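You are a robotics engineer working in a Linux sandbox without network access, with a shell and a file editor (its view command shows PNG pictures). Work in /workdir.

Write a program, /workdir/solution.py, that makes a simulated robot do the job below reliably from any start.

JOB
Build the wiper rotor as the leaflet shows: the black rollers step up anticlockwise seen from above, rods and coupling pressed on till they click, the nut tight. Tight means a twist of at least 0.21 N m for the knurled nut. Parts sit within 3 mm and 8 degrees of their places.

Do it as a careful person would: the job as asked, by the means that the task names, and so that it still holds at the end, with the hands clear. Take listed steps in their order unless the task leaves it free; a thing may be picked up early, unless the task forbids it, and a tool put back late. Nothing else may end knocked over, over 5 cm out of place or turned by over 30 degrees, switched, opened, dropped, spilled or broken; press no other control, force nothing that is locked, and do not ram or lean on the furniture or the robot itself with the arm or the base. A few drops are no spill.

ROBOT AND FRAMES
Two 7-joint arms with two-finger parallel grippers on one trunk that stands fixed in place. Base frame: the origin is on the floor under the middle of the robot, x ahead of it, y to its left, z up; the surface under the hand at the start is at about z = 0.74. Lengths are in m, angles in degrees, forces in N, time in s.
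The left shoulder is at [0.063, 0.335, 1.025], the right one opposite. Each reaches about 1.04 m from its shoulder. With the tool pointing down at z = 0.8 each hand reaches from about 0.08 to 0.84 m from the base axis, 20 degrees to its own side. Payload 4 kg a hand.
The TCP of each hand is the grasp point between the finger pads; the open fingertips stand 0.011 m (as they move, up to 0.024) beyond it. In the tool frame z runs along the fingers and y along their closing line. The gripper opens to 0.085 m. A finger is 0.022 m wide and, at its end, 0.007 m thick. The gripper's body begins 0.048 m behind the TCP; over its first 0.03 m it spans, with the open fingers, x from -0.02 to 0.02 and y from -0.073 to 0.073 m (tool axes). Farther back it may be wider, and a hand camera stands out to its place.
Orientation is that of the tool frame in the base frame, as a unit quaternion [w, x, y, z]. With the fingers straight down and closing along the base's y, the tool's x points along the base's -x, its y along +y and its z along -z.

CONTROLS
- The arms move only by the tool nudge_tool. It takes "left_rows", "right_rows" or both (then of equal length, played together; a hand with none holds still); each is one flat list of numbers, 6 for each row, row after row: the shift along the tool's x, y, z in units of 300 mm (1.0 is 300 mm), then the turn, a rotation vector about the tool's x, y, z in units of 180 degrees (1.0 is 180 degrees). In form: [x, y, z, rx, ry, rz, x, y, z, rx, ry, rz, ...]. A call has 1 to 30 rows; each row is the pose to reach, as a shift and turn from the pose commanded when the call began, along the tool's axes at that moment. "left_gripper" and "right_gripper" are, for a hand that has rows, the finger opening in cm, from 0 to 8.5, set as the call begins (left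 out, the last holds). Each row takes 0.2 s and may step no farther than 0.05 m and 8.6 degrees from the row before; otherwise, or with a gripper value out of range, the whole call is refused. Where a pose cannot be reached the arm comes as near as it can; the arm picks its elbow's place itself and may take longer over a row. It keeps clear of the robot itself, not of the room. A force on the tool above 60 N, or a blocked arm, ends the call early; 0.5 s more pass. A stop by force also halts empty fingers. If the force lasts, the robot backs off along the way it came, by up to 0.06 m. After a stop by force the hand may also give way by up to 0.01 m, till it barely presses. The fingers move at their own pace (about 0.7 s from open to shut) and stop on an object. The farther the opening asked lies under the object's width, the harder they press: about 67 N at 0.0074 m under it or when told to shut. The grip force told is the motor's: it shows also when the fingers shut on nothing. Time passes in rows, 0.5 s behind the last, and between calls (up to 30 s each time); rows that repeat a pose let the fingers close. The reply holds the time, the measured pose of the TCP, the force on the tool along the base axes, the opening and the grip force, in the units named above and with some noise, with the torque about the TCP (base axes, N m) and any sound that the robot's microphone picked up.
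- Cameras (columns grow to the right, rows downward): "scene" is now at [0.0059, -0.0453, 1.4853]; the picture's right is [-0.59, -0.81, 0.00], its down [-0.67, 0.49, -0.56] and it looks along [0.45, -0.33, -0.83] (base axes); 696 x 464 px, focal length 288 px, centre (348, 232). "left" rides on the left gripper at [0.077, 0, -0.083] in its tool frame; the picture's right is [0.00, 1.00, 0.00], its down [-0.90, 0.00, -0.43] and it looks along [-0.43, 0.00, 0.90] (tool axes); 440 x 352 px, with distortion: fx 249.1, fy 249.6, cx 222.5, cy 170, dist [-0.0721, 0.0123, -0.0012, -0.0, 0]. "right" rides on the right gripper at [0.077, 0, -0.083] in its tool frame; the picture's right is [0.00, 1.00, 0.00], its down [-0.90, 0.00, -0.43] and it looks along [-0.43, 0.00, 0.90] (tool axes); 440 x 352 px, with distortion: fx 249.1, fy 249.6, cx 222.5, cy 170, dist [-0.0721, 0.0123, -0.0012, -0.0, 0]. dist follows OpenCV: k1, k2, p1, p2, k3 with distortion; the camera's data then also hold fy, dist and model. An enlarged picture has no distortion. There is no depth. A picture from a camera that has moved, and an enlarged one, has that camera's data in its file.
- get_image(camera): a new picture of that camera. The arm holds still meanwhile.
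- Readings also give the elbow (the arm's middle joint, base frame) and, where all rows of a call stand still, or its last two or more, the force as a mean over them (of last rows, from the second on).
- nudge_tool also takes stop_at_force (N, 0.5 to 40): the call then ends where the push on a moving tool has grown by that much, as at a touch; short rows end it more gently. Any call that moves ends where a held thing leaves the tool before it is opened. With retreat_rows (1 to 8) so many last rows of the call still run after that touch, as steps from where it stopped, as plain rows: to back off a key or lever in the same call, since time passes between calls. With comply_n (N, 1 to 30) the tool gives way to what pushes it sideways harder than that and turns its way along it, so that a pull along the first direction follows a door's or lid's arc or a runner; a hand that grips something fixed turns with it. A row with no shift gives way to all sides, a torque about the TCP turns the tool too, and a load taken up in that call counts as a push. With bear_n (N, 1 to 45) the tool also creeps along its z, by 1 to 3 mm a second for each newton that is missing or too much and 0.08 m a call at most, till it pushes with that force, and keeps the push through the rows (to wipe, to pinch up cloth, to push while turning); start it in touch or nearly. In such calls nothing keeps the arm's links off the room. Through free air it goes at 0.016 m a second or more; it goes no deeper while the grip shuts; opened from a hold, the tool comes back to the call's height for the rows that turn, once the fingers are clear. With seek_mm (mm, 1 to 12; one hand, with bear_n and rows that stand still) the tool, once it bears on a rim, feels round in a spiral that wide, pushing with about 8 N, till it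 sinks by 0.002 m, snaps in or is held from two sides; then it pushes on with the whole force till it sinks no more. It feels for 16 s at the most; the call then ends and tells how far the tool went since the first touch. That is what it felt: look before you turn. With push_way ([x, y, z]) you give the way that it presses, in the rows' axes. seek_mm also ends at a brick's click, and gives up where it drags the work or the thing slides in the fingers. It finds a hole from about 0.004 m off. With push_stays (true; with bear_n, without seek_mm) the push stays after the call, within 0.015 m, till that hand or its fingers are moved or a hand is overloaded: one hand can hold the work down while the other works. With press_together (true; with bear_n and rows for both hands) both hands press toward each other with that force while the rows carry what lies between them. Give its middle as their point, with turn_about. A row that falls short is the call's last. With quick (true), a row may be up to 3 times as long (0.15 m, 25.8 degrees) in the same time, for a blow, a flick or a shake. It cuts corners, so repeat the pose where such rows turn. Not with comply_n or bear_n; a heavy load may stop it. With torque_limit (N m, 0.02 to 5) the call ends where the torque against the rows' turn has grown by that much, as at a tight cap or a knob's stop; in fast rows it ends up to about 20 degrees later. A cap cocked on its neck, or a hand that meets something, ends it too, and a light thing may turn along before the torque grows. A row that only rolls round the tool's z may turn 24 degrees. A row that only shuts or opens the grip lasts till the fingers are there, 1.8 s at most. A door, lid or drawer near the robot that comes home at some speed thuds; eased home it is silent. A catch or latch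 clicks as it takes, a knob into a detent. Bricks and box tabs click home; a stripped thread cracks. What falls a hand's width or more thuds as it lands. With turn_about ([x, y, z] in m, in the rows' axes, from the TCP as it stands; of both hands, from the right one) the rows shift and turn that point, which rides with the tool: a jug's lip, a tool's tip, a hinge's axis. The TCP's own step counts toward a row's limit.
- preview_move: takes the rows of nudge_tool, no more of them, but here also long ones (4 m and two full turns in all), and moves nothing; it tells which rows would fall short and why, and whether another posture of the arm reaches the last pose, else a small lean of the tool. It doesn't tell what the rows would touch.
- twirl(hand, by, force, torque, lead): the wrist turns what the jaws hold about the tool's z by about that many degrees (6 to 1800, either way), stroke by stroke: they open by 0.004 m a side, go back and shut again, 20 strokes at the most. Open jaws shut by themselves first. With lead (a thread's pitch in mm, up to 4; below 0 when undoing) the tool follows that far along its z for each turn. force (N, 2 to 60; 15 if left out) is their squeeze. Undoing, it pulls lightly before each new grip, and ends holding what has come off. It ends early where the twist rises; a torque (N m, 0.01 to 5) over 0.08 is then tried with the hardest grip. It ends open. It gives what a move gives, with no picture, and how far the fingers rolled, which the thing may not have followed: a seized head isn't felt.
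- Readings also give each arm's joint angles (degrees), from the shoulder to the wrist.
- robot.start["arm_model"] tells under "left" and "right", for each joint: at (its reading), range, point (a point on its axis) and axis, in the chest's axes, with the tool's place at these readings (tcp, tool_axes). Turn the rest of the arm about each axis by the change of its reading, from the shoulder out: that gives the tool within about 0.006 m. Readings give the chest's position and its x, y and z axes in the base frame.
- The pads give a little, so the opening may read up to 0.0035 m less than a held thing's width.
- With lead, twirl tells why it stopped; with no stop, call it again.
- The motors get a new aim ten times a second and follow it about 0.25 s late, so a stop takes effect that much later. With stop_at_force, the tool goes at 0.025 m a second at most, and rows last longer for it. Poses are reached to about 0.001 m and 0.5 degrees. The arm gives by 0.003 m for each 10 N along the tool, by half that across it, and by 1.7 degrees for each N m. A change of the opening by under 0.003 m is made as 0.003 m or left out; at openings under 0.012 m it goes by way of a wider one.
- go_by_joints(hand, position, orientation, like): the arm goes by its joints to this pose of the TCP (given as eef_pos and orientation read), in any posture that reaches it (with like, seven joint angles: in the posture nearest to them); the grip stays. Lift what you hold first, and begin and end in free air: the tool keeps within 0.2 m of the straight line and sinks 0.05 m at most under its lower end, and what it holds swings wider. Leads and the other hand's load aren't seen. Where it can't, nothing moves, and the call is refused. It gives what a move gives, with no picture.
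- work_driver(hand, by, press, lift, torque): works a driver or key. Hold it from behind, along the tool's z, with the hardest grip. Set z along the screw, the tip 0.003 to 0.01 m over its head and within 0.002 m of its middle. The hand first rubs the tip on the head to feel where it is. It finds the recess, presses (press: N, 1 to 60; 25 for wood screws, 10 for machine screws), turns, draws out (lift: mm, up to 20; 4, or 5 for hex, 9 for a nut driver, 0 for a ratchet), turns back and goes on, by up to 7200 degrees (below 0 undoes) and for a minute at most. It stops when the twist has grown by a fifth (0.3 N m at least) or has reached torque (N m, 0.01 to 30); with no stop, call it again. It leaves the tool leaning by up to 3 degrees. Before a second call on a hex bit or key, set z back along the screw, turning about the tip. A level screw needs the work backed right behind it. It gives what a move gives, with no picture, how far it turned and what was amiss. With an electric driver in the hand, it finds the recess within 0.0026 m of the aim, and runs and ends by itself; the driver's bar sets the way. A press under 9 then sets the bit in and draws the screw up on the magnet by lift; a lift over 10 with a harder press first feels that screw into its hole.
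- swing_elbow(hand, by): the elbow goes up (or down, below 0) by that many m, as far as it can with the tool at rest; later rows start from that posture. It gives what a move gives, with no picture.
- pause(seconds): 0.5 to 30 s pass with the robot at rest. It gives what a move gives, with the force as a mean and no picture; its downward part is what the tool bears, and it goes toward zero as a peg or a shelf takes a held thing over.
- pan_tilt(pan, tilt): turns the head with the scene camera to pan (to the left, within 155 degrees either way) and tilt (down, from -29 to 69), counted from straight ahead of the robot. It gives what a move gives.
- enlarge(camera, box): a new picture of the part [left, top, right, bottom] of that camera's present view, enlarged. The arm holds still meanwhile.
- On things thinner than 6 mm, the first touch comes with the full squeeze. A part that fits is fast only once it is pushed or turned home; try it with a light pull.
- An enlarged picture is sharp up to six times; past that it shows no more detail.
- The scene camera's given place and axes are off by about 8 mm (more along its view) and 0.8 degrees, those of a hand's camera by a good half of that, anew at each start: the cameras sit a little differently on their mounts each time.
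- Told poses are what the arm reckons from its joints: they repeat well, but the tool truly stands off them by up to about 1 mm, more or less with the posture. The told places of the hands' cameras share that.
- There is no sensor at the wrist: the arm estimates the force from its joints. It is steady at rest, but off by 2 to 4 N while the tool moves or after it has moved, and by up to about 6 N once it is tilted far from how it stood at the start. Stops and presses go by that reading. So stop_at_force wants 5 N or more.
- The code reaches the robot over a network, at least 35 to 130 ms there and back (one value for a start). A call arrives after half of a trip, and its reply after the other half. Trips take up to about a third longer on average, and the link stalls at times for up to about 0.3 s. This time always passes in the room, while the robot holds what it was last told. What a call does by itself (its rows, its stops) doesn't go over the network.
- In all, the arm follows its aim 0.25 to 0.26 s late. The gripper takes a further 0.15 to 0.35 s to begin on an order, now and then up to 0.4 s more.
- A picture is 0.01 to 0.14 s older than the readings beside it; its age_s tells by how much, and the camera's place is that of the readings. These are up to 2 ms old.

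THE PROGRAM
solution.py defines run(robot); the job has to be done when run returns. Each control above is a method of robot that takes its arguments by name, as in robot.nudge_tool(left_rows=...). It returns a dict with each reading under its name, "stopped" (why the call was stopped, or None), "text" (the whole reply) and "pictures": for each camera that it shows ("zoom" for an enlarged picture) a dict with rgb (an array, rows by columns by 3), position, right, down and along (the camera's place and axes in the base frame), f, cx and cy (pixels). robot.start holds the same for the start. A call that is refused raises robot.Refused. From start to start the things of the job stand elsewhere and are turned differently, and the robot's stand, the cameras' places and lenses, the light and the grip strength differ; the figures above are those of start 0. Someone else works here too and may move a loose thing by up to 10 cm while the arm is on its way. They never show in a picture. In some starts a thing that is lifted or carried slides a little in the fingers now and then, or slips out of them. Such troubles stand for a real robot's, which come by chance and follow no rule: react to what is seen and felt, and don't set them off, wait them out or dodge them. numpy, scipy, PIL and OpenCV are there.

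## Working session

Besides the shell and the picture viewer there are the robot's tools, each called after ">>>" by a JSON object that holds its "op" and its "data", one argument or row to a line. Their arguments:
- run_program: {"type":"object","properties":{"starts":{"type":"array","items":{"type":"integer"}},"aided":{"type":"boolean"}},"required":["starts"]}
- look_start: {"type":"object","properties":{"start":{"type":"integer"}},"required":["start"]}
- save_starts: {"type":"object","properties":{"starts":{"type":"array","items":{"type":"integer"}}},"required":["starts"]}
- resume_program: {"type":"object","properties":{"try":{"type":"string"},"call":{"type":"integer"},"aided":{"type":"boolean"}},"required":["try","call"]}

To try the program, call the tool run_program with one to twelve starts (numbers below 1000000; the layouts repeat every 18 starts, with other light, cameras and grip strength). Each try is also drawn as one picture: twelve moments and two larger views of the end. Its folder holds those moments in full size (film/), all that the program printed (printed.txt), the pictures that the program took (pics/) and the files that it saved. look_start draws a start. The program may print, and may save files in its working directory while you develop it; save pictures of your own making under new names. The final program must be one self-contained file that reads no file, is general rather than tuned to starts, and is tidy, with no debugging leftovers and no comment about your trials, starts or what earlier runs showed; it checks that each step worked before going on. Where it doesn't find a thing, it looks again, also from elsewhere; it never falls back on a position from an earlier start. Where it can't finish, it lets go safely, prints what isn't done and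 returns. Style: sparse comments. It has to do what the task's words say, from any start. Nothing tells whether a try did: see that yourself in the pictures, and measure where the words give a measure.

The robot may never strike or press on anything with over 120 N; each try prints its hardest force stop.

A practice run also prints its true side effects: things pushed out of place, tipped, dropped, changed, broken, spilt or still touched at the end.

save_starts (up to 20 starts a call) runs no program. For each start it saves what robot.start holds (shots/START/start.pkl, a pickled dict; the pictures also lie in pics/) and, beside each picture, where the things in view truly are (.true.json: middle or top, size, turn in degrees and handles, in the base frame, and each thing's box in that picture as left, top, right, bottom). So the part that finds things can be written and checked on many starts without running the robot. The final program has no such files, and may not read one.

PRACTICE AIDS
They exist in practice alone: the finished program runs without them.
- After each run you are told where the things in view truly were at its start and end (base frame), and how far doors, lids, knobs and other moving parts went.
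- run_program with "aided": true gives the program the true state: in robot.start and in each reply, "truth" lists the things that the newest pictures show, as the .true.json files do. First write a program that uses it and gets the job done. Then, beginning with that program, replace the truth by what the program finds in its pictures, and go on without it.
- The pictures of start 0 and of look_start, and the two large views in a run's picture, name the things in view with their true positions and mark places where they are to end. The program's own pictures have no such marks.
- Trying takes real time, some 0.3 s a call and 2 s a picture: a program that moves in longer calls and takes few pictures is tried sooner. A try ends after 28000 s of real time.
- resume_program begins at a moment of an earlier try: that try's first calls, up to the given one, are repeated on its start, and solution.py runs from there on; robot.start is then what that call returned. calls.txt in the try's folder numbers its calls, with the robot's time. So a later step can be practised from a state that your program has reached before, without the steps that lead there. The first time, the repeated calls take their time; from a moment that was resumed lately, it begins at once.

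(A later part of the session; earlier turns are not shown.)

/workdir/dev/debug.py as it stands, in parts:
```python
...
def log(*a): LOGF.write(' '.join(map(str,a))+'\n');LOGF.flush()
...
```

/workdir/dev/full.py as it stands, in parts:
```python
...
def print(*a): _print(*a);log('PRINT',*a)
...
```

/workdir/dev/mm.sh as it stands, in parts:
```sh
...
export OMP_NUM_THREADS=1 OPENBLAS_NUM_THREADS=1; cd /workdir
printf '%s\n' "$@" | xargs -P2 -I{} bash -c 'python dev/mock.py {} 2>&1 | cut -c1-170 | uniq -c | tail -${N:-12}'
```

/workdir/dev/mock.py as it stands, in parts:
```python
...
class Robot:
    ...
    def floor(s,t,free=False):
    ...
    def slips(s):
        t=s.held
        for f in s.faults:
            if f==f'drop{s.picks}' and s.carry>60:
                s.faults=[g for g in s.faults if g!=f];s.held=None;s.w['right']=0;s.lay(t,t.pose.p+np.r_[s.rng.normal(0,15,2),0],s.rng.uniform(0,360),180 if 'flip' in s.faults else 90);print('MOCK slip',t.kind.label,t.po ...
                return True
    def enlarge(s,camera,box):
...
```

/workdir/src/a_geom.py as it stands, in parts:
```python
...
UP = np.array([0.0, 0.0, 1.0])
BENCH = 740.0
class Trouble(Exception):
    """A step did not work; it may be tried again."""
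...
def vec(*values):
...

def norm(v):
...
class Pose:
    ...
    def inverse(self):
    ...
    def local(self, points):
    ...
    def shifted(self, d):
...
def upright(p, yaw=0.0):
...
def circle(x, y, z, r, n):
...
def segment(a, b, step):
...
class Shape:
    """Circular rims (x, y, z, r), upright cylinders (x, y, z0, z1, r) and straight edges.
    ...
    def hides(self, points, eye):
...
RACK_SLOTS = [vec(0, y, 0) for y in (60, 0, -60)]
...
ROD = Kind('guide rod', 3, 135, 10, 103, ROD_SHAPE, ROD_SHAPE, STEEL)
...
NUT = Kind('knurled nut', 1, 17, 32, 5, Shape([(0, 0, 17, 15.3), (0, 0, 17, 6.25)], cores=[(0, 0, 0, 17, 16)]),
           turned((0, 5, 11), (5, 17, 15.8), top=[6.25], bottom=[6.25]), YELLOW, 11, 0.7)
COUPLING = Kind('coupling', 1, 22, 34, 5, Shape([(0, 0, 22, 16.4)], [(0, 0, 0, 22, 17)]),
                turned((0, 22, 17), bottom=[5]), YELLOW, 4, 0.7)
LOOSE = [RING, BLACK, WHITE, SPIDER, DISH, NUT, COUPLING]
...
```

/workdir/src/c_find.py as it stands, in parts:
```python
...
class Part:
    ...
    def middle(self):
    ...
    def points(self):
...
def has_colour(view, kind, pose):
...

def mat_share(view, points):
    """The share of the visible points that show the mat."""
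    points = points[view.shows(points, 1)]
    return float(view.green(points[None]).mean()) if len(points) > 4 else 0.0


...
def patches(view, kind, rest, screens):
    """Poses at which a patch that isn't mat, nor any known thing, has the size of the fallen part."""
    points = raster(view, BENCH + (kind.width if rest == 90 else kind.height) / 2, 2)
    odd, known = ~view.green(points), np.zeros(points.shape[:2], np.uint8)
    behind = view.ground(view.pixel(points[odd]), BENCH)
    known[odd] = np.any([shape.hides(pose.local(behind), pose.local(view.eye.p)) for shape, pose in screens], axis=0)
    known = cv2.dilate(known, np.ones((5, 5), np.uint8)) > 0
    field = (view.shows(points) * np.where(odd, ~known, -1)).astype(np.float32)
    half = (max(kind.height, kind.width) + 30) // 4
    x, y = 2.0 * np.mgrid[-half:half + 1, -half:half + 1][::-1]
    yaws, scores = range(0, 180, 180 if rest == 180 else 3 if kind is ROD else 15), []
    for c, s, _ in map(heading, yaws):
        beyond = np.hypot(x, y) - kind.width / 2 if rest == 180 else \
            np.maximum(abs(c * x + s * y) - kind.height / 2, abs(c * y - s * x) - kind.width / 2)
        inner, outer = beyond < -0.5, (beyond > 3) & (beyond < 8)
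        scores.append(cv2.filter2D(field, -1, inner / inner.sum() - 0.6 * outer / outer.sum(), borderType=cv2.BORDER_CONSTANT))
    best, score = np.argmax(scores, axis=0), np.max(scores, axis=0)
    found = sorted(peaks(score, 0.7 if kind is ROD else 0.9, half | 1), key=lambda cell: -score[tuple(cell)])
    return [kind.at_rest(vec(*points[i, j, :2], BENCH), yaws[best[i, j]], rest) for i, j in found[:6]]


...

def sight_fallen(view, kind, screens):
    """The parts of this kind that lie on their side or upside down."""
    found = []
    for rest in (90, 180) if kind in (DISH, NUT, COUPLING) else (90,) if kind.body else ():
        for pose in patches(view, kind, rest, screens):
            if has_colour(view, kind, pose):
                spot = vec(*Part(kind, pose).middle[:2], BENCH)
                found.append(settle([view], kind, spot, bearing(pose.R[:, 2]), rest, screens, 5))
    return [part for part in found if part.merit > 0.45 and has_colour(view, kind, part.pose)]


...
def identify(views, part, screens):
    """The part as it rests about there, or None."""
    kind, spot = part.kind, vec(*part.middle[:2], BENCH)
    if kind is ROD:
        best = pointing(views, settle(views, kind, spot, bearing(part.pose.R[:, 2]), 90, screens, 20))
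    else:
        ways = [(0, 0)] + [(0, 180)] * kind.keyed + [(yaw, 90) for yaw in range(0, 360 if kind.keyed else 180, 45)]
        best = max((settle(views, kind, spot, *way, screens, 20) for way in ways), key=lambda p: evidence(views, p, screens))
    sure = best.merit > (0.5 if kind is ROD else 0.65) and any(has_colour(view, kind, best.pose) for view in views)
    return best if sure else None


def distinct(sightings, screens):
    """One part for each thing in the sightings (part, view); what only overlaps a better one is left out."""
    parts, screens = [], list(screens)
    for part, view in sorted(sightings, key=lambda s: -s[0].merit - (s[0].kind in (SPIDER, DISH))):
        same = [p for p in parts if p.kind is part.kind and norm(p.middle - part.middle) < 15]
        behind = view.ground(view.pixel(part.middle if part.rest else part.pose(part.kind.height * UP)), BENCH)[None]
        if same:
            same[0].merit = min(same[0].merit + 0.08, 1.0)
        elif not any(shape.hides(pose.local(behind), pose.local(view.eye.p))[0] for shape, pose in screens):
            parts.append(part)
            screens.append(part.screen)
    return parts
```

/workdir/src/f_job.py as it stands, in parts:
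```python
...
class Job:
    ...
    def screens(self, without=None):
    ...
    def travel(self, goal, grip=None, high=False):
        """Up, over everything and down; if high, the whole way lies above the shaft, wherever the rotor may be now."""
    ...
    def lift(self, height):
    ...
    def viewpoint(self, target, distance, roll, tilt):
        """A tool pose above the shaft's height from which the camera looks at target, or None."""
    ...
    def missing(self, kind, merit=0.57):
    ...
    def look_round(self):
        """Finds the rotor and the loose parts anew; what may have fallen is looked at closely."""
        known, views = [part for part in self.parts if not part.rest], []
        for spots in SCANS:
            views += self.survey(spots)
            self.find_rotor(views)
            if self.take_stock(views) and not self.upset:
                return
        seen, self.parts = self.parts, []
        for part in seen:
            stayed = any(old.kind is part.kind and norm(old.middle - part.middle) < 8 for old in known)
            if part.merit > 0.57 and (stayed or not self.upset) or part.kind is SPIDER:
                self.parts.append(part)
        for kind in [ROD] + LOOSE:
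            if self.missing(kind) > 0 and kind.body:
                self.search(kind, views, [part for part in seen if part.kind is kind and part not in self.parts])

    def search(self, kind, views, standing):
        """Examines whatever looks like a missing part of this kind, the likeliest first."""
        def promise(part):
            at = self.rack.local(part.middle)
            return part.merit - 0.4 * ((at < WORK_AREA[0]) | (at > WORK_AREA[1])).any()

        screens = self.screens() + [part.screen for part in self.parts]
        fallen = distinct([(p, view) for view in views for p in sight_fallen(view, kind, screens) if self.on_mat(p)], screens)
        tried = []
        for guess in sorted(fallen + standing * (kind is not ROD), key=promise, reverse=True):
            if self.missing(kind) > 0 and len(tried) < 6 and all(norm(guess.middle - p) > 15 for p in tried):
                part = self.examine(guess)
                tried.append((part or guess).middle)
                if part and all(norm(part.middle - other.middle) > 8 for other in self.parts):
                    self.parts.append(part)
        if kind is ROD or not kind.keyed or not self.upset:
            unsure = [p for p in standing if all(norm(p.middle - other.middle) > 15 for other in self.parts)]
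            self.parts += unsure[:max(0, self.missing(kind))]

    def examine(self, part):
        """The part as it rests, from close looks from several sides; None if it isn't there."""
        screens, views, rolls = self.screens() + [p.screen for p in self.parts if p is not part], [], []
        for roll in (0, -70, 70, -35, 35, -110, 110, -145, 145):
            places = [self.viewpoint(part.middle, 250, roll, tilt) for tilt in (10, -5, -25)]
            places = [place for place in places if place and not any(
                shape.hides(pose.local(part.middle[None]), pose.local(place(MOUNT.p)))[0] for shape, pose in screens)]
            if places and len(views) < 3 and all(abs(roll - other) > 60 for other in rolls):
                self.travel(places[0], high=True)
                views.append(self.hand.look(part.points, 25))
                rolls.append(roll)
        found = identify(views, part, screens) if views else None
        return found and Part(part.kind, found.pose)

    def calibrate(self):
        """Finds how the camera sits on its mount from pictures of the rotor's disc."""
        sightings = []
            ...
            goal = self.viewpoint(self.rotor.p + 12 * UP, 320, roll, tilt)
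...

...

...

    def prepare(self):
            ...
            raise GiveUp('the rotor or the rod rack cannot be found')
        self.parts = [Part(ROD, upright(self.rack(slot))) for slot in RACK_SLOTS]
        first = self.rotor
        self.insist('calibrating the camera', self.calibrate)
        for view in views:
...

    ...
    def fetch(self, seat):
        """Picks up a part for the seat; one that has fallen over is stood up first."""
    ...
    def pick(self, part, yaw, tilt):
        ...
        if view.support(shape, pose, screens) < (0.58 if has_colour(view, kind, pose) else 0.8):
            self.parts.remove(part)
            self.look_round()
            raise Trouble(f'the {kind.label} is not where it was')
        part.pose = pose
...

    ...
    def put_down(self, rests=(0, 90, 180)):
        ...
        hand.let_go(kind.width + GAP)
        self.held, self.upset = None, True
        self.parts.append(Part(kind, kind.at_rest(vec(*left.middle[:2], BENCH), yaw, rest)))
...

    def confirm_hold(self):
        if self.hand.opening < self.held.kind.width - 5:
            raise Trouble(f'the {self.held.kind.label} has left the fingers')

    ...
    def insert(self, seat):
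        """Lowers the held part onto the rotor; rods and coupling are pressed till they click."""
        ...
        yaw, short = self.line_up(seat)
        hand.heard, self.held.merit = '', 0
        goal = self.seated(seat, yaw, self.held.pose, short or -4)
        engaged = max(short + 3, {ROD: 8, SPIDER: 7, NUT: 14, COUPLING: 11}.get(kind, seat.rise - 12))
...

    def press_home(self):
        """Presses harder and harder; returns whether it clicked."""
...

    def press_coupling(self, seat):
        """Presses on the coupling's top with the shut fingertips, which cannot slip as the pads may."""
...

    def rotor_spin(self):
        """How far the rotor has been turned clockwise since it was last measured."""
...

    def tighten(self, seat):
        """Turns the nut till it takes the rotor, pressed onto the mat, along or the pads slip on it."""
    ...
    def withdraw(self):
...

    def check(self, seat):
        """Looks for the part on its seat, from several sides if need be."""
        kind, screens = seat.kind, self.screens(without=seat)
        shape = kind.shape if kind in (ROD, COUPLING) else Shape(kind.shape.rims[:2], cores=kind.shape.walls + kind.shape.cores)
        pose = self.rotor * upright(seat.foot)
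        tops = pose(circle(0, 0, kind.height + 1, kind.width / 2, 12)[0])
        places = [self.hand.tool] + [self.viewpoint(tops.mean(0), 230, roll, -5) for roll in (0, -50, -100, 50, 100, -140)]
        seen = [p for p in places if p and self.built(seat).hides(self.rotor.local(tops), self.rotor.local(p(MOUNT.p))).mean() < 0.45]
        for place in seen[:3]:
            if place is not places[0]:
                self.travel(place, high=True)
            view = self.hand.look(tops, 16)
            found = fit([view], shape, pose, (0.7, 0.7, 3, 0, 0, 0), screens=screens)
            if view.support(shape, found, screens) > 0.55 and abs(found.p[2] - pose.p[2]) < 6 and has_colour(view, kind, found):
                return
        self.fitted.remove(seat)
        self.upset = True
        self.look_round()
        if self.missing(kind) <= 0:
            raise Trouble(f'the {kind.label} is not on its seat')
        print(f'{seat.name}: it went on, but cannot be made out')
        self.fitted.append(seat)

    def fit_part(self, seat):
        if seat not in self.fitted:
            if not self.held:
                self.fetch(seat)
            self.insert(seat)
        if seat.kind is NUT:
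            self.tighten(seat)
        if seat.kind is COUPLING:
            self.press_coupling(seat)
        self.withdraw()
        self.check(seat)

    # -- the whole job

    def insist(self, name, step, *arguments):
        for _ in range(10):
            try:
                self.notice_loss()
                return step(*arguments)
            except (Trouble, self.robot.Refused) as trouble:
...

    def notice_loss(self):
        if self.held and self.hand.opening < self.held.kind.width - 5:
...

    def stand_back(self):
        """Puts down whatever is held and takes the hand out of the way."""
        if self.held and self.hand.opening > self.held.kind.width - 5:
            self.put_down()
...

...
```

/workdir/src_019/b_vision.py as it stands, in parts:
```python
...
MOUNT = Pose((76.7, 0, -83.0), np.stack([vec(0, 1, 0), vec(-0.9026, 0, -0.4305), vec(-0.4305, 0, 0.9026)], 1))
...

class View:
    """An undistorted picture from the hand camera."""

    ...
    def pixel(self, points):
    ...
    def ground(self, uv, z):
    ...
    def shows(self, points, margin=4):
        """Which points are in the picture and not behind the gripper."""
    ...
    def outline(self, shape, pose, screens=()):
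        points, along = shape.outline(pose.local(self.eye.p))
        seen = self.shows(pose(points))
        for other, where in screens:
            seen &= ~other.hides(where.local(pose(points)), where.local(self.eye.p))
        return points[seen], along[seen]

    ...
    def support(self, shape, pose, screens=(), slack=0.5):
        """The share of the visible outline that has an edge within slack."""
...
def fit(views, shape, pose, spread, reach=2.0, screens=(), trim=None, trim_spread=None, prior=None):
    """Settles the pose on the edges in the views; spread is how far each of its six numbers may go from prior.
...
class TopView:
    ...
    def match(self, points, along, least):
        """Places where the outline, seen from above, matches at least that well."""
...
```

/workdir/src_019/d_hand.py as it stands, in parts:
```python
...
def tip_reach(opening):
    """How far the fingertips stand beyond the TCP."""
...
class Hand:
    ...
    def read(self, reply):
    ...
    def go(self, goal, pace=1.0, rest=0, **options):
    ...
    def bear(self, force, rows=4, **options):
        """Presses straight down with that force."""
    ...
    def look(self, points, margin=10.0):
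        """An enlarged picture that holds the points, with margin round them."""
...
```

```bash
cd /workdir; grep -n -A42 "== thrust ring on rod C" runs/020_start1/log.txt | cut -c1-170 | head -40; for s in 5 13; do echo; grep -n -B22 -A1 "has left the fingers" runs/020_start$s/log.txt | cut -c1-170; grep -E "examine|turn|landing" runs/020_start$s/log.txt | grep -v '<' | cut -c1-150 | head -8; done
```

```text
165:== thrust ring on rod C cpu 20
166-  grasp [373.9 112.9 740. ] [  9.6 190.   32. ]
167-play<go<travel t=225.6 [ 701.1 -164.9  919. ] F [ 0.  -1.2 -0.2] w 36.5 g 0 
168-jump<travel<pick t=228.3 [561.5 -44.4 881.4] F [ 0.4 -1.9 -0.2] w 36.5 g 0  [31 55  1 50  0 88  4]
169-jump<travel<pick t=230.9 [379.  114.2 814.4] F [-0.8 -2.2  1.1] w 36.5 g 0  [ 44  66  -2  47 -16  94 -32]
170-play<go<travel t=232.1 [380.2 113.5 799.9] F [-1.3 -1.4  1.6] w 36.5 g 0 
171-  [25] fit pick [375.1 112.6 740.5] y -170.0 d [-0.6 -0.3  0.5] [ 0. -0. -0.] sup 0.99
172-play<go<pick t=233.4 [380.2 113.4 780.1] F [-0.8 -1.5  0.8] w 36.5 g 0 
173-play<go<take t=234.6 [380.4 113.6 766.2] F [-0.7 -1.4  0.9] w 36.5 g 0 
174-play<grip<take t=236.0 [380.6 113.7 766.6] F [-0.5 -1.4  0.9] w 21.6 g 52 
175-play<go<lift t=237.2 [380.3 113.6 791.9] F [-0.4 -1.  -0.6] w 21.6 g 1 
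176-play<go<travel t=238.6 [381.  113.8 826.1] F [-0.6 -0.8 -0.3] w 21.6 g 51 
177-jump<travel<carry t=242.5 [558.  -11.3 826.3] F [-1.   0.8  0.3] w 21.6 g 52  [ 18  44   0  96 -52  37 -75]
178-play<go<travel t=244.4 [558.3 -11.1 972.4] F [ 0.  -1.5 -0.2] w 21.6 g 51 
179-jump<travel<carry t=248.0 [ 774.7 -155.5  971.4] F [ 0.7 -1.5  0.1] w 21.6 g 52  [   1   62    0   25  -32   87 -100]
180-  [26] fit measure_rotor [ 734.  -136.8  740.1] y 100.7 d [ 0.1 -0.1 -0.1] [ 0.  -0.   0.1] sup 0.97
181-  [27] fit see_held [ 775.1 -150.5  945.1] y 80.7 d [ 0.1 -0.2 -0.3] [ 0.6 -0.2  0. ] sup 1.00 1.00 1.00
182-play<line_up<_l t=249.7 [ 774.7 -156.4  909.9] F [-0.1 -1.2  0.3] w 21.6 g 52 
183-  lined [340.   60.2] foot [  0.3  -0.5 123.5] grip [ 9.2 -0.2 25.3]
184-  gap 123.5
185-play<go<insert t=252.8 [ 774.3 -157.   859.5] F [ 1.  -1.   2.5] w 10.0 g 52 3 (right hand): the held thing left the tool; the commanded 
186-  gap 73.1
187-  gap 73.1
188-PRINT thrust ring on rod C: the thrust ring has left the fingers
189-play<go<travel t=255.0 [ 774.5 -157.2  959.4] F [ 0.  -1.7  1.4] w 85.3 g 0 
190-jump<travel<survey t=259.7 [ 320.3 -170.  1120.2] F [ 0.5  0.  -0.9] w 85.3 g 0  [ 31  -6  -4  99   4  80 -36]
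191-jump<travel<survey t=261.8 [ 470.3 -169.5 1120.3] F [ 0.   0.  -0.5] w 85.3 g 0  [ 25  12   1  80   3  81 -24]
192-jump<travel<survey t=264.2 [ 620.  -170.4 1119.5] F [-0.3 -0.1 -1. ] w 85.3 g 0  [ 17  33   1  48   2  91 -17]
193-  stock False trim [-3.9  2.1  6.7  0.1  0.2 -0.4] top s(492,-328,1.0) distr(431,-474,1.0) white(407,-129,1.0) coupl(391,-224,1.0) white(523,-32,1.0) white(525,-110,1
194-jump<travel<survey t=274.6 [ 599.7   30.4 1119.9] F [ 0.2 -1.5 -0.9] w 85.3 g 0  [ 36  47   2  21   3 103 -34]
195-jump<travel<survey t=277.3 [ 450.1   30.4 1120.4] F [ 1.7 -0.7 -0.1] w 85.3 g 0  [ 47  26   1  60   6  89 -46]
196-jump<travel<survey t=279.4 [ 299.5   30.  1119.7] F [ 0.8 -0.4  0.7] w 85.3 g 0  [ 59  13  -3  78   8  85 -63]
197-jump<travel<survey t=283.5 [ 300.2 -330.3 1120.1] F [0.7 0.2 0.6] w 85.3 g 0  [  0 -16   0 107   0  82   1]
198-jump<travel<survey t=285.6 [ 450.4 -329.5 1120.1] F [-0.9 -0.1  0.5] w 85.3 g 0  [ 0  4  1 89  0 79  1]
199-jump<travel<survey t=288.0 [ 600.8 -330.3 1119.2] F [-1.   0.4 -0.1] w 85.3 g 0  [ 1 26  2 60 -1 86  1]
200-  stock False trim [-3.9  2.1  6.7  0.1  0.2 -0.4] distr(431,-473,1.0) top s(492,-328,1.0) knurl(504,-457,1.0) white(407,-129,1.0) white(523,23,1.0) coupl(391,-224,1.
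201-  [28] fit settle [385.2 222.7 750.9] y 0.5 d [ 0.1 -1.   1.6] [-1.  -0.1  0. ] sup 0.57
202-  [29] fit settle [385.2 222.7 750.9] y 0.5 d [ 0.1 -1.   1.6] [-1.  -0.1  0. ] sup 0.57
203-  [30] fit settle [385.2 222.7 750.9] y 0.5 d [ 0.1 -1.   1.6] [-1.  -0.1  0. ] sup 0.57
204-  [31] fit settle [385.2 222.7 750.9] y 0.5 d [ 0.1 -1.   1.6] [-1.  -0.1  0. ] sup 0.57

34-jump<travel<carry t=74.4 [499.4 -93.8 970.1] F [-0.5 -0.1 -0.4] w 9.5 g 49  [27 29 -2 82  1 68 28]
35-  [6] fit measure_rotor [ 479.4 -133.1  740. ] y 62.0 d [-0.   0.1 -0.1] [ 0. -0.  0.] sup 0.95
36-  [7] fit see_held [499.5 -94.3 844.9] y -123.3 d [-0.2 -0.3  1.3] [ 0.3 -0.3  0. ] sup 0.89 0.96 0.87
37-play<line_up<_l t=76.3 [500.3 -95.  888.5] F [-0.1 -0.3 -0.2] w 9.5 g 50 
38-  lined [175.   0.] foot [ 0.1 -0.5 19.2] grip [ -0.9  -0.3 124.8]
39-  gap 19.2
40-play<go<insert t=78.0 [500.5 -95.  870.1] F [-0.8  1.1 -2. ] w 9.5 g 50 3 (right hand): the force on the tool changed by as much as  heard: snap
41-  gap 0.8
42-  gap 0.8
43-  gap 0.8
44-play<grip<let_go t=79.4 [500.7 -94.8 870.6] F [-1.  -0.1 -0.1] w 19.6 g 0 
45-play<go<lift t=80.6 [500.6 -94.7 911.4] F [-0.6  1.2 -0.4] w 19.6 g 0 
46-  [8] fit check [500.2 -94.4 745.1] y 62.0 d [-0.1 -0.2  0.6] [-0.  0.  0.] sup 0.95
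47-== guide rod B cpu 11
48-  grasp [ 625.3 -245.2  740. ] [  1. 190.   0.]
49-play<go<travel t=82.7 [501.4 -94.7 921. ] F [-0.2  0.9 -0.2] w 23.6 g 0 
50-jump<travel<pick t=84.8 [ 625.6 -245.8  923. ] F [-0.6  2.4 -1.3] w 23.6 g 0  [ 9 41  0 69  0 70  2]
51-  [9] fit pick [ 623.8 -245.8  740.3] y -170.0 d [ 0.1 -0.1  0.3] [ 0.  0. -0.] sup 0.94
52-play<go<pick t=86.1 [ 623.5 -245.3  904.5] F [-1.3  1.1  0.6] w 23.6 g 0 
53-play<go<take t=88.2 [ 623.7 -246.   866.3] F [-0.5  0.2  1.4] w 23.6 g 0 
54-play<grip<take t=89.8 [ 623.9 -246.3  867.5] F [-1.1 -0.8  1.6] w 9.5 g 50 
55-play<go<lift t=91.3 [ 624.5 -245.8  912.5] F [-0.3  0.6 -1.1] w 0.0 g 40 3 (right hand): the held thing left the tool; the commanded 
56:PRINT guide rod B: the guide rod has left the fingers
57-play<go<travel t=93.2 [ 624.3 -245.8  912.2] F [-0.3  0.6 -1. ] w 85.2 g 0 
  examine guide rod 90 [ 735.9 -313.9  745. ] 0.71 views 34 37 -> None
  examine guide rod 90 [ 386.  -496.5  745.1] 0.56 views 37 38 -> None
  examine guide rod 90 [ 602.8 -497.8  745. ] 0.55 views 38 39 -> (90, array([ 607.9, -497.1,  745. ]), 0, 90)
  examine guide rod 90 [ 607.9 -497.1  745. ] 1.00 views 43 44 -> (90, array([ 601.5, -497.5,  745. ]), -180, 90)
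  turn inf None
  examine guide rod 90 [ 736.3 -314.1  745. ] 0.74 views 62 65 -> None
  examine guide rod 90 [ 751.6 -497.7  745. ] 0.64 views 65 65 -> None
  examine guide rod 90 [ 619.9 -496.6  745.1] 0.61 views 65 66 -> (90, array([ 635.4, -497. ,  745. ]), -180, 90)

9-jump<travel<calibrate t=26.9 [ 518.1 -140.9  966.9] F [-0.7 -0.7  2. ] w 85.1 g 0  [  35   34    2   78   18   77 -118]
10-  [0] fit measure_rotor [ 518.5 -156.9  741.5] y 45.5 d [-0.2  0.1  1.5] [ 0.  -0.  -0.1] sup 0.92
11-jump<travel<calibrate t=31.9 [ 598.  -196.6  958.5] F [-1.3 -0.2 -0.8] w 85.1 g 0  [ 11  42  -1  62  -4  83 -40]
12-  [1] fit measure_rotor [ 521.  -155.3  739.7] y 45.3 d [ 0.   0.  -0.3] [ 0.   0.  -0.3] sup 0.83
13-play<go<travel t=33.0 [ 598.3 -196.7  962.9] F [-0.9 -1.3 -0.6] w 85.1 g 0 
14-jump<travel<calibrate t=36.9 [ 480.3 -169.5  962.4] F [-1.  -0.2  1.7] w 85.1 g 0  [ 18   9  -3 122   2  22  -1]
15-  [2] fit measure_rotor [ 520.1 -152.3  741.6] y 45.5 d [-0.2 -0.   1.6] [ 0.   0.  -0.1] sup 0.98
16-jump<travel<calibrate t=41.0 [549.1 -68.7 958.3] F [-0.6 -1.3  0. ] w 85.1 g 0  [30 42 -1 62  6 83 38]
17-  [3] fit measure_rotor [ 518.1 -150.2  739.9] y 45.4 d [ 0.4 -0.  -0.1] [-0.   0.  -0.1] sup 0.91
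18-play<go<travel t=42.2 [549.4 -69.8 967. ] F [-0.4 -1.1  0. ] w 85.1 g 0 
19-jump<travel<calibrate t=47.0 [ 527.4 -164.6  966.6] F [-1.8  0.7 -0.5] w 85.1 g 0  [  7  34  -1  78 -18  77 118]
20-  [4] fit measure_rotor [ 515.4 -151.3  741.3] y 45.5 d [-0.   0.   1.3] [ 0.  -0.  -0.1] sup 0.98
21-  stock True trim [ 0.3  3.8  1.9  0.1  0.  -0. ] guide(725,-285,1.0) guide(725,-345,1.0) guide(725,-405,1.0) top s(448,-309,1.0) thrus(632,-178,1.0) white(392,-157,1.
22-== guide rod A cpu 11
23-  grasp [ 725.9 -285.1  740. ] [  0.3 180.    0. ]
24-play<go<travel t=55.5 [ 526.9 -164.4  966.1] F [-1.   1.6  0.3] w 24.3 g 0 
25-jump<travel<pick t=62.5 [ 726.  -285.4  923.5] F [-1.6  0.8  0.6] w 24.3 g 0  [ 4 57  2 36 -1 87 -3]
26-  [5] fit pick [ 725.6 -285.8  740. ] y -180.0 d [ 0.3 -0.  -0. ] [ 0. -0.  0.] sup 0.97
27-play<go<pick t=63.8 [ 725.6 -285.2  904.4] F [-1.  -0.7  0.2] w 24.3 g 0 
28-play<go<take t=65.9 [ 725.4 -286.   865.6] F [-0.5  0.1  0.2] w 24.3 g 0 
29-play<grip<take t=67.3 [ 725.5 -286.   866.1] F [-0.5  0.1  0.5] w 9.9 g 33 
30-play<go<lift t=68.7 [ 725.1 -285.9  911. ] F [-0.9 -1.2 -0.4] w 0.0 g 24 3 (right hand): the held thing left the tool; the commanded 
31:PRINT guide rod A: the guide rod has left the fingers
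32-play<go<travel t=70.3 [ 725.1 -285.9  911.3] F [-0.9 -1.5 -0.6] w 84.8 g 0 
  examine guide rod 90 [ 783.3 -279.3  745. ] 0.81 views 30 33 -> (90, array([ 782.8, -297.5,  744.5]), -90, 90)
  examine guide rod 90 [ 782.8 -297.5  744.5] 1.00 views 43 46 -> (90, array([ 782.8, -296.9,  745.1]), -90, 90)
  turn inf None
  examine guide rod 90 [ 782.8 -300.5  745. ] 0.56 views 64 67 -> (90, array([ 782.6, -294.3,  743.9]), -90, 90)
  examine guide rod 90 [ 782.6 -294.3  743.9] 1.00 views 67 70 -> (90, array([ 783. , -307.5,  745.1]), -90, 90)
  turn inf None
  examine guide rod 90 [ 783.  -307.5  745.1] 1.00 views 70 73 -> (90, array([ 782.6, -326.7,  743.2]), -90, 90)
  turn inf None
```

```bash
cd /workdir; cat > dev/slips.py <<'E'
import glob,re,sys,numpy as np
for f in sorted(glob.glob('/workdir/runs/0*/log.txt')):
    if f[14:17]<(sys.argv[1] if len(sys.argv)>1 else '014'): continue
    t0=None;name='';n=0
    for l in open(f):
        if l.startswith('=='): name=l[3:].split(' cpu')[0]
        m=re.match(r'(\S+) t=([\d.]+) \[([^\]]*)\] F \[[^\]]*\] w ([\d.]+) g (\d+)',l)
        if not m: continue
        t=float(m[2]);p=np.array(m[3].split(),float)
        if re.search(r'grip<(take|pick)',m[1]) and int(m[5])>5: t0,path,last,prev,n=t,0,p,(0,0),n+1;w=m[4];continue
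        if t0 is not None:
            path+=np.linalg.norm(p-last);last=p
            if 'left the tool' in l: print(f[14:26],'pick',n,name[:30],m[1][:24],'t %.1f..%.1f path %.0f..%.0f z %.0f'%(prev[0],t-t0,prev[1],path,p[2]-740),'w',w,'thud'*('thud' in l));t0=None
            else: prev=(t-t0,path)
E
python dev/slips.py; ls runs/020_start13/pics | head -3; python - <<'E'
import pickle,cv2,numpy as np
ims=[]
for s,idx in((13,(30,31,32)),(5,(34,37,38))):
    V=pickle.load(open(f'/workdir/runs/020_start{s}/views.pkl','rb'))
    ims.append(np.hstack([cv2.resize(V[i][1]['rgb'][...,::-1],(440,352)) for i in idx]))
cv2.imwrite('/tmp/m.png',np.vstack(ims))
E
```

```text
018_start7/l pick 19 coupling jump<travel<carry t 23.7..25.4 path 520..646 z 83 w 30.8 
020_start1/l pick 6 thrust ring on rod C play<go<insert t 13.7..16.8 path 744..794 z 120 w 21.6 
020_start13/ pick 1 guide rod A play<go<lift t 0.0..1.4 path 0..45 z 171 w 9.9 
020_start4/l pick 4 thrust ring on rod A jump<travel<carry t 2.5..8.1 path 51..54 z 77 w 21.6 
020_start4/l pick 7 thrust ring on rod C jump<travel<put_down t 5.2..10.3 path 55..90 z 83 w 21.1 
020_start5/l pick 2 guide rod B play<go<lift t 0.0..1.5 path 0..45 z 172 w 9.5 
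020_start7/l pick 10 white roller in layer 2 of rod jump<travel<carry t 8.2..10.0 path 284..360 z 242 w 25.2 thud
000_left.json
000_left.png
000_right.json
```

View /tmp/m.png

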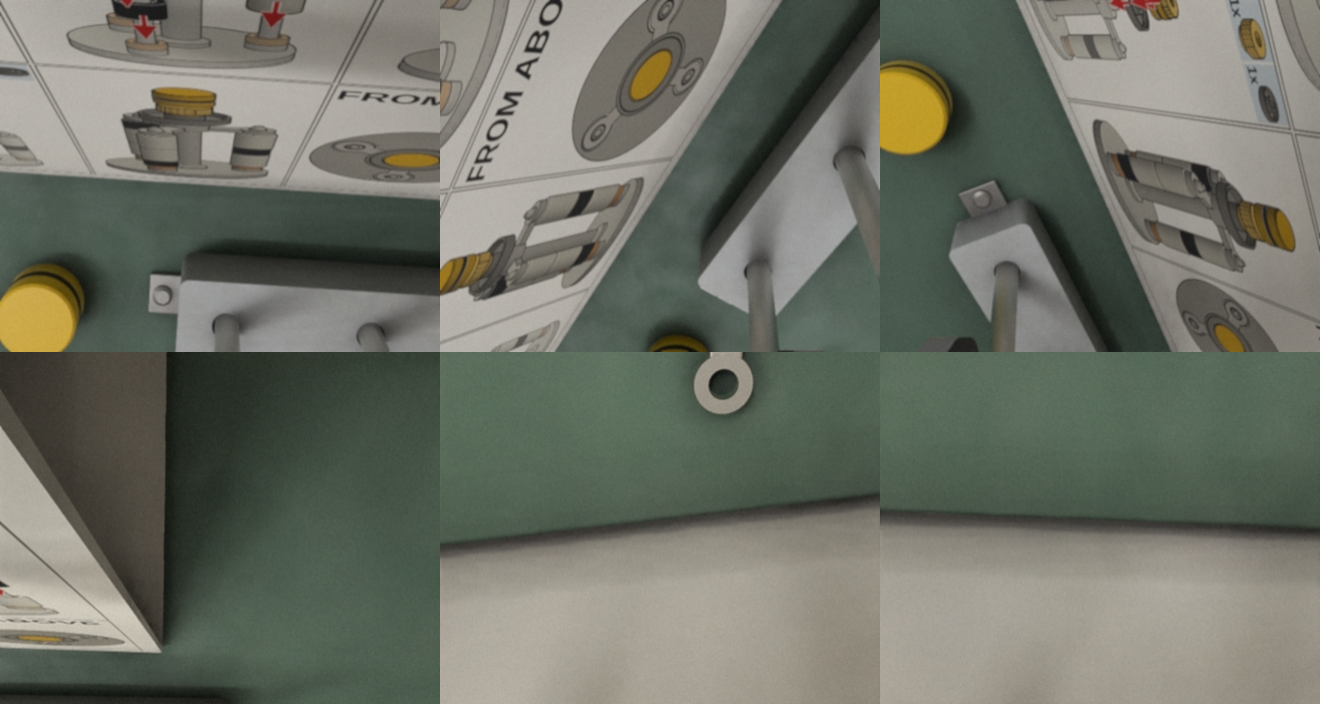

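```bash
cd /workdir; python - <<'E'
import pickle,cv2,numpy as np
V=pickle.load(open(f'/workdir/runs/020_start5/views.pkl','rb'))
ims=[cv2.resize(V[i][1]['rgb'][...,::-1],(440,352)) for i in (20,21,32,33)]
cv2.imwrite('/tmp/m.png',np.hstack(ims))
E
for s in 4 7; do grep -E "examine|turn|landing|PRINT|thud" runs/020_start$s/log.txt | cut -c1-150 | head -24; done
```

```text
PRINT thrust ring on rod A: the move was cut short
jump<travel<examine t=228.4 [470.6 -57.4 958.4] F [-0.6 -0.2  0. ] w 85.1 g 0  [33 36 -1 73  0 81  0]
jump<travel<examine t=232.0 [ 469.5 -120.8  958.5] F [-0.4 -0.3 -0.7] w 85.1 g 0  [ 22  28   1  87  -9  70 -54]
jump<travel<examine t=238.4 [411.8 -34.7 958.9] F [ 0.8 -1.  -0.3] w 85.1 g 0  [44 28 -2 87 10 71 53]
  examine thrust ring 90 [424.8 -88.2 750.9] 1.00 views 42 45 -> (90, array([425. , -89.6, 750.5]), 119, 90)
jump<travel<examine t=309.1 [470.6 -59.3 969.4] F [0.2 0.  0.6] w 31.9 g 0  [33 36  0 72  0 83  0]
jump<travel<examine t=312.8 [ 468.9 -122.5  970.2] F [-1.  -0.3 -1.7] w 31.9 g 0  [ 21  27   0  86  -9  72 -54]
jump<travel<examine t=319.2 [412.3 -35.9 969.8] F [ 0.8 -0.7 -1.4] w 31.9 g 0  [43 28 -3 85 10 73 54]
  examine thrust ring 90 [425.  -89.6 750.5] 1.00 views 53 56 -> (90, array([425.2, -89.4, 750.7]), 119, 90)
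  turn 7.3 (array([418.6, -77.7, 766.1]), array([ 28.2, -50. , -81.9]))
jump<travel<turn_over t=325.4 [418.1 -77.5 814. ] F [ 0.3 -0.5  0.4] w 35.6 g 0  [56 46 -1 98 37 60 38]
  landing 0 (array([467.7, -86.9, 765.9]), array([ 43.9, -36.9, -81.9]))
PRINT thrust ring on rod C: the move was cut short
jump<travel<examine t=398.7 [488.  -30.8 958.2] F [ 0.8 -0.9  0. ] w 85.1 g 0  [34 40 -1 65  1 84  0]
jump<travel<examine t=402.4 [487.6 -94.3 958.8] F [ 0.  -0.4 -0.2] w 85.1 g 0  [ 24  32   1  81  -9  73 -55]
jump<travel<examine t=408.9 [428.2  -8.8 958.7] F [ 1.3 -0.5 -0.4] w 85.1 g 0  [46 32 -1 81 10 73 55]
  examine thrust ring 0 [442.6 -62.4 744.5] 1.00 views 74 77 -> (0, array([443.3, -63.1, 744.5]), -138, 0)
jump<travel<examine t=665.5 [411.8   4.6 958.4] F [ 0.8 -1.  -0.7] w 85.1 g 0  [43 35 -1 75  0 80  0]
jump<travel<examine t=669.2 [422.3 -58.4 958.8] F [ 0.2 -0.2  0.6] w 85.1 g 0  [ 32  27   1  88 -10  70 -54]
jump<travel<examine t=675.5 [349.9  17.1 958.2] F [-0.9 -0.3 -0.1] w 85.1 g 0  [54 28 -3 88 10 70 53]
  examine white roller 90 [372.4 -33.4 752.9] 1.00 views 122 125 -> (0, array([372. , -36.6, 758.2]), -73, 0)
PRINT white roller in layer 2 of rod C: the white roller is not where it was
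play<follow<turn t=888.2 [ 558.  -214.2  935. ] F [-2.6 -0.3  4.5] w 31.7 g 38 
play<follow<turn t=900.3 [ 557.8 -215.2  935.3] F [-4.3 -2.4  4.4] w 31.7 g 39 
jump<travel<carry t=360.9 [500.3 -57.7 982.5] F [-2.9  0.6 -0.5] w 0.0 g 41 hand): the held thing left the tool; the commanded pose is n heard: thud [
PRINT white roller in layer 2 of rod A: the move was cut short
jump<travel<examine t=424.9 [492.3 -52.2 958.6] F [-2.8 -2.7  2.2] w 84.8 g 0  [32 39 -1 67  0 84  0]
jump<travel<examine t=428.7 [ 491.1 -115.7  958.9] F [-1.   0.1  0.2] w 84.8 g 0  [ 21  31   0  82  -9  73 -55]
jump<travel<examine t=435.3 [434.4 -28.6 959.3] F [-1.9  0.3 -2.3] w 84.8 g 0  [44 31  0 82  9 73 55]
  examine white roller 0 [446.6 -82.4 758. ] 1.00 views 68 71 -> (0, array([445. , -81.6, 757.7]), 145, 0)
play<follow<turn t=714.2 [541.6 -50.4 935.5] F [-3.4 -1.3  2.7] w 31.6 g 53 
play<follow<turn t=726.3 [542.7 -51.1 934.4] F [-5.2 -0.2  5.6] w 31.6 g 53 
play<follow<turn t=738.6 [541.8 -50.7 933.6] F [-6.1 -0.5  3.9] w 31.6 g 53 
play<follow<turn t=751.5 [542.1 -51.  932.9] F [-3.3 -0.5  3.8] w 31.6 g 53 
play<follow<turn t=763.5 [542.2 -50.7 932.8] F [-4.6 -0.9  5.2] w 31.6 g 52 
play<follow<turn t=775.7 [542.1 -50.7 932.4] F [-4.9 -2.7  5.7] w 31.6 g 54 
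play<follow<turn t=788.0 [543.2 -51.8 930.8] F [0.2 0.9 3.1] w 31.6 g 53 
play<follow<turn t=800.3 [541.8 -50.5 931.5] F [-3.2  0.9  6. ] w 31.6 g 52 
play<follow<turn t=812.6 [542.5 -50.7 930.4] F [-7.4 -2.4  5.3] w 31.1 g 53 
play<follow<turn t=825.4 [542.2 -50.6 929.7] F [-5.  -1.1  6.9] w 31.1 g 53 
play<follow<turn t=837.7 [542.3 -51.  929.1] F [-5.1 -0.5  3.9] w 31.1 g 53 
play<follow<turn t=849.7 [542.8 -51.2 928.7] F [-4.  -0.4  3.8] w 31.1 g 53 
play<follow<turn t=862.0 [542.2 -50.6 927.9] F [-4.2 -2.8  5.2] w 31.1 g 53 
play<follow<turn t=874.2 [542.6 -50.9 927.3] F [-6.  -2.5  5.2] w 31.1 g 53 
play<follow<turn t=886.4 [542.7 -50.6 926.9] F [-4.3 -2.   5.8] w 31.1 g 53 
play<follow<turn t=896.1 [542.5 -49.6 926.4] F [-6.4 -0.3  9.9] w 31.1 g 53 
play<follow<turn t=898.1 [542.3 -49.8 926.6] F [-6.  -0.1  9.7] w 31.1 g 53 
play<follow<turn t=900.0 [542.3 -49.7 926.5] F [-6.1 -0.1  9.5] w 31.1 g 53 
```

View /tmp/m.png

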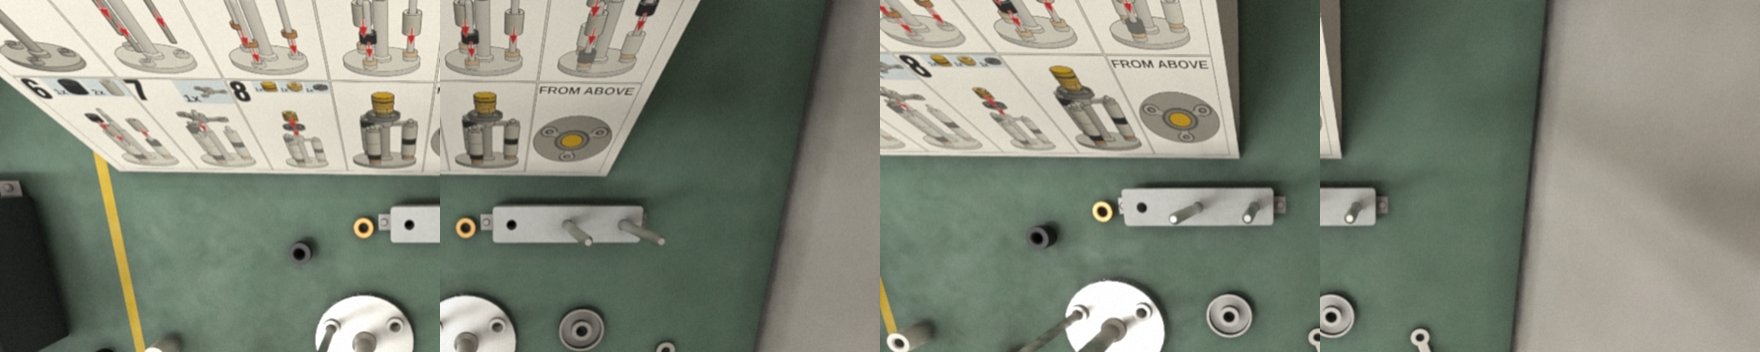

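```bash
cd /workdir
python - <<'E'
p='src/c_find.py';s=open(p).read()
s=s.replace('''    return [part for part in found if part.merit > 0.45 and has_colour(view, kind, part.pose)]
''','''    return [part for part in found if part.merit > 0.45 and credible([view], part)]
''')
s=s.replace('''def sight_fallen(''','''def credible(views, part):
    """Whether it has its colour; a rod must have mat on both sides, or any straight edge would pass for one."""
    sides = [part.pose(segment((0, y, 0), (0, y, ROD.height), 4)[0]) for y in (-11, 11) if part.kind is ROD]
    return any(has_colour(view, part.kind, part.pose) for view in views) \\
        and all(max(mat_share(view, side) for view in views) > 0.4 for side in sides)


def sight_fallen(''')
s=s.replace('''    sure = best.merit > (0.5 if kind is ROD else 0.65) and any(has_colour(view, kind, best.pose) for view in views)
    return best if sure else None
''','''    return best if best.merit > (0.5 if kind is ROD else 0.65) and credible(views, best) else None
''')
s=s.replace('''def mat_share(''','''def screened(screens, points, eye):
    return np.any([shape.hides(pose.local(points), pose.local(eye)) for shape, pose in screens] + [points[:, 2] < 0], axis=0)


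def mat_share(''')
s=s.replace('''    behind = view.ground(view.pixel(points[odd]), BENCH)
    known[odd] = np.any([shape.hides(pose.local(behind), pose.local(view.eye.p)) for shape, pose in screens], axis=0)
''','''    known[odd] = screened(screens, view.ground(view.pixel(points[odd]), BENCH), view.eye.p)
''')
s=s.replace('''        elif not any(shape.hides(pose.local(behind), pose.local(view.eye.p))[0] for shape, pose in screens):''','''        elif not screened(screens, behind, view.eye.p)[0]:''')
s=s.replace('''    return np.any([shape.hides(pose.local(points), pose.local(eye)) for shape, pose in screens] + [points[:, 2] < 0], axis=0)
''','''    """Which points are hidden behind any of the screens (shape, pose)."""
    return sum((shape.hides(pose.local(points), pose.local(eye)) for shape, pose in screens), np.zeros(len(points))) > 0
''')
# move to the vision part
a=s.index('def screened(');b=s.index('def mat_share(');fn=s[a:b];s=s[:a]+s[b:]
open(p,'w').write(s)
p='src/b_vision.py';s=open(p).read()
s=s.replace('class View:',fn+'class View:')
s=s.replace('''        seen = self.shows(pose(points))
        for other, where in screens:
            seen &= ~other.hides(where.local(pose(points)), where.local(self.eye.p))
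''','''        seen = self.shows(pose(points)) & ~screened(screens, pose(points), self.eye.p)
''')
open(p,'w').write(s)

p='src/f_job.py';s=open(p).read()
s=s.replace('''        for kind in [ROD] + LOOSE:
            if self.missing(kind) > 0 and kind.body:
                self.search(kind, views, [part for part in seen if part.kind is kind and part not in self.parts])
''','''        if self.missing(ROD) > 0 and self.sighted(ROD, upright(self.slot), self.screens()):
            self.list(Part(ROD, upright(self.slot)))
        for kind in [ROD] + LOOSE:
            if self.missing(kind) > 0 and kind.body:
                self.search(kind, views, [part for part in seen if part.kind is kind and part not in self.parts])

    def list(self, part):
        if part and all(norm(part.middle - other.middle) > 12 for other in self.parts):
            self.parts.append(part)
''')
s=s.replace('''                if part and all(norm(part.middle - other.middle) > 8 for other in self.parts):
                    self.parts.append(part)
        if kind is ROD or not kind.keyed or not self.upset:
            unsure = [p for p in standing if all(norm(p.middle - other.middle) > 15 for other in self.parts)]
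            self.parts += unsure[:max(0, self.missing(kind))]
''','''                self.list(part)
        for part in standing:
            if self.missing(kind, 0) > 0 and not (kind.keyed and self.upset):
                self.list(part)
''')
s=s.replace("fallen + standing * (kind is not ROD)","fallen + standing")
s=s.replace("def list(self","def enter(self").replace("self.list(","self.enter(")
s=s.replace('''            places = [place for place in places if place and not any(
                shape.hides(pose.local(part.middle[None]), pose.local(place(MOUNT.p)))[0] for shape, pose in screens)]
''','''            places = [place for place in places if place and not screened(screens, part.middle[None], place(MOUNT.p))[0]]
''')
s=s.replace('''    def calibrate(self):''','''    def sighted(self, kind, pose, screens, rise=0):
        """Whether such a part stands at pose, or up to rise higher; it is looked for from several sides if need be."""
        shape = kind.shape if kind in (ROD, COUPLING) else Shape(kind.shape.rims[:2], cores=kind.shape.walls + kind.shape.cores)
        tops = pose(circle(0, 0, kind.height + rise + 1, kind.width / 2, 12)[0])
        places = [self.hand.tool] * (norm((self.hand.tool.p - pose.p)[:2]) < 70)
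        places += [self.viewpoint(tops.mean(0), 230, roll, -5) for roll in (0, -50, -100, 50, 100, -140)]
        for place in [p for p in places if p and screened(screens, tops, p(MOUNT.p)).mean() < 0.45][:3]:
            if place is not self.hand.tool:
                self.travel(place, high=True)
            view = self.hand.look(tops, 16 + rise)
            near = view.search(shape, [pose], np.arange(rise + 1)[:, None] * UP, 1, screens)
            found = fit([view], shape, near, (0.7, 0.7, 3, 0, 0, 0), screens=screens)
            if view.support(shape, found, screens) > 0.55 and abs(found.p[2] - near.p[2]) < 6 and has_colour(view, kind, found):
                return True
        return False

    def calibrate(self):''')
a=s.index('    def check(self');b=s.index('    # -- the whole job')
s=s[:a]+'''    def check(self, seat):
        if self.sighted(seat.kind, self.rotor * upright(seat.foot), self.screens(without=seat)):
            return
        self.fitted.remove(seat)
        self.upset = True
        self.look_round()
        if self.missing(seat.kind) <= 0:
            raise Trouble(f'the {seat.kind.label} is not on its seat')
        print(f'{seat.name}: it went on, but cannot be made out')
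        self.fitted.append(seat)

    def trace_loss(self, seat):
        """Finds a part that has slipped out; over its seat it may have slid into place."""
        kind, pose = seat.kind, self.rotor * upright(seat.foot)
        over = norm((self.hand.tool(self.held.pose.p) - pose.p)[:2]) < 40
        self.held, self.upset, self.unsure = None, True, True
        if over:
            self.fitted.append(seat)
            self.withdraw()
            self.hand.grip(kind.width + 10)
            if self.sighted(kind, pose, self.screens(without=seat), {ROD: 6, NUT: 14, COUPLING: 6}.get(kind, 0)):
                return
            self.fitted.remove(seat)
        self.look_round()

    def fit_part(self, seat):
        if self.held and not self.holding():
            self.trace_loss(seat)
        if seat not in self.fitted:
            if not self.held:
                self.fetch(seat)
            self.insert(seat)
        if seat.kind is NUT:
            self.tighten(seat)
        if seat.kind in (ROD, COUPLING) and not self.clicked():
            self.press_top(seat)
        self.withdraw()
        self.check(seat)

'''+s[b:]
s=s.replace("self.held, self.upset, self.unsure = None, True, True","self.held, self.upset = None, True")
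a=s.index('    def notice_loss(');b=s.index('    def stand_back(')
s=s[:a]+s[b:]
s=s.replace("                self.notice_loss()\n","")
s=s.replace("if self.held and self.hand.opening > self.held.kind.width - 5:","if self.held and self.holding():")
s=s.replace('''    def confirm_hold(self):
        if self.hand.opening < self.held.kind.width - 5:
''','''    def holding(self):
        return self.hand.opening > self.held.kind.width - 5

    def confirm_hold(self):
        if not self.holding():
''')
s=s.replace("        hand.heard, self.held.merit = '', 0\n","        self.held.merit = 0\n")
s=s.replace('''        self.parts.remove(part)
        grip = hand.tool.inverse() * part.pose
''','''        self.parts.remove(part)
        hand.heard, grip = '', hand.tool.inverse() * part.pose
''')
a=s.index('    def press_coupling(');b=s.index('    def rotor_spin(')
s=s[:a]+'''    def press_top(self, seat):
        """Presses on the part's top with the shut fingertips, which cannot slip as the pads may."""
        hand, kind = self.hand, seat.kind
        self.withdraw()
        hand.grip(0)
        corner = vec(11 * np.clip(-10 * hand.tool.R[2, 0], -1, 1) * (kind is COUPLING), 0, tip_reach(0))
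        touch = Pose(self.rotor(seat.foot + kind.height * UP) - hand.tool.R @ corner, hand.tool.R)
        hand.go(touch.shifted(20 * UP))
        hand.go(touch, stop_at_force=7)
        clicked = self.press_home()
        hand.bear(2, rows=6)
        self.lift(30)
        hand.grip(kind.width + 20)
        if not clicked:
            raise Trouble(f'the {kind.label} did not click')

'''+s[b:]
s=s.replace('''        self.parts = [Part(ROD, upright(self.rack(slot))) for slot in RACK_SLOTS]
        if norm(''','''        self.parts = [Part(ROD, upright(self.rack(slot))) for slot in RACK_SLOTS]
        self.slot = self.parts[0].pose.p
        if norm(''')
open(p,'w').write(s)

p='dev/mock.py';s=open(p).read()
s=s.replace('''        for f in s.faults:
            if f==f'drop''','''        for f in s.faults:
            if f==f'seat{s.picks}' and s.floor(t)>BENCH+12*(t.kind is not ROD) and s.floor(t)!=BENCH+12 or f==f'slot{s.picks}' and t.pose.p[2]>BENCH+10:
                s.faults=[g for g in s.faults if g!=f];s.grip(85);s.w['right']=0;print('MOCK slide',t.kind.label,t.pose.p.round());return True
            if f==f'drop''')
open(p,'w').write(s)
E
dev/build.sh dev/debug.py dev/full.py; N=24 dev/mm.sh '6 slot1 seat3 seat6 seat9 seat17' '2 drop3 seat19 seat20 seat21'
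```

```text
      1 MOCK drop guide rod 15.0
      1 MOCK slide guide rod [ 725. -185.  740.]
      1 guide rod A: the guide rod has left the fingers
      1 MOCK slide guide rod [491. -36. 744.]
      1 guide rod B: the move was cut short
      1 MOCK slide thrust ring [491. -36. 760.]
      1 thrust ring on rod B: the move was cut short
      1 MOCK slide white roller [491. -36. 769.]
      1 white roller in layer 1 of rod B: the move was cut short
      1 MOCK slide top spider [526.  -9. 863.]
      1 top spider: the move was cut short
      1 The nut took a twist of about 0.28 N m.
      1 The rotor is built.
      1 MOCK end 6 on 19 / 19 t 881 jumps 102 calls 484 pics 189 real 171
      1 MOCK slip guide rod [ 609. -179.  745.]
      1 guide rod C: the move was cut short
      1 MOCK slide top spider [565. -95. 863.]
      1 top spider: the move was cut short
      1 MOCK slide distributor dish [565. -95. 883.]
      1 distributor dish: the move was cut short
      1 MOCK slide knurled nut [565. -95. 908.]
      1 knurled nut: the move was cut short
      1 The nut took a twist of about 0.28 N m.
      1 The rotor is built.
      1 MOCK end 2 on 19 / 19 t 985 jumps 123 calls 519 pics 186 real 179
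```

```bash
cd /workdir; python - <<'E'
p='src/f_job.py';s=open(p).read()
s=s.replace('''        if over:
            self.fitted.append(seat)
            self.withdraw()
            self.hand.grip(kind.width + 10)
''','''        self.hand.grip(kind.width + 10)
        if over:
            self.fitted.append(seat)
            self.withdraw()
''')
open(p,'w').write(s)
E
dev/build.sh dev/debug.py dev/full.py; timeout 100 python dev/mock.py 6 seat1 2>&1 | head -5
```

```text
(no output)
```

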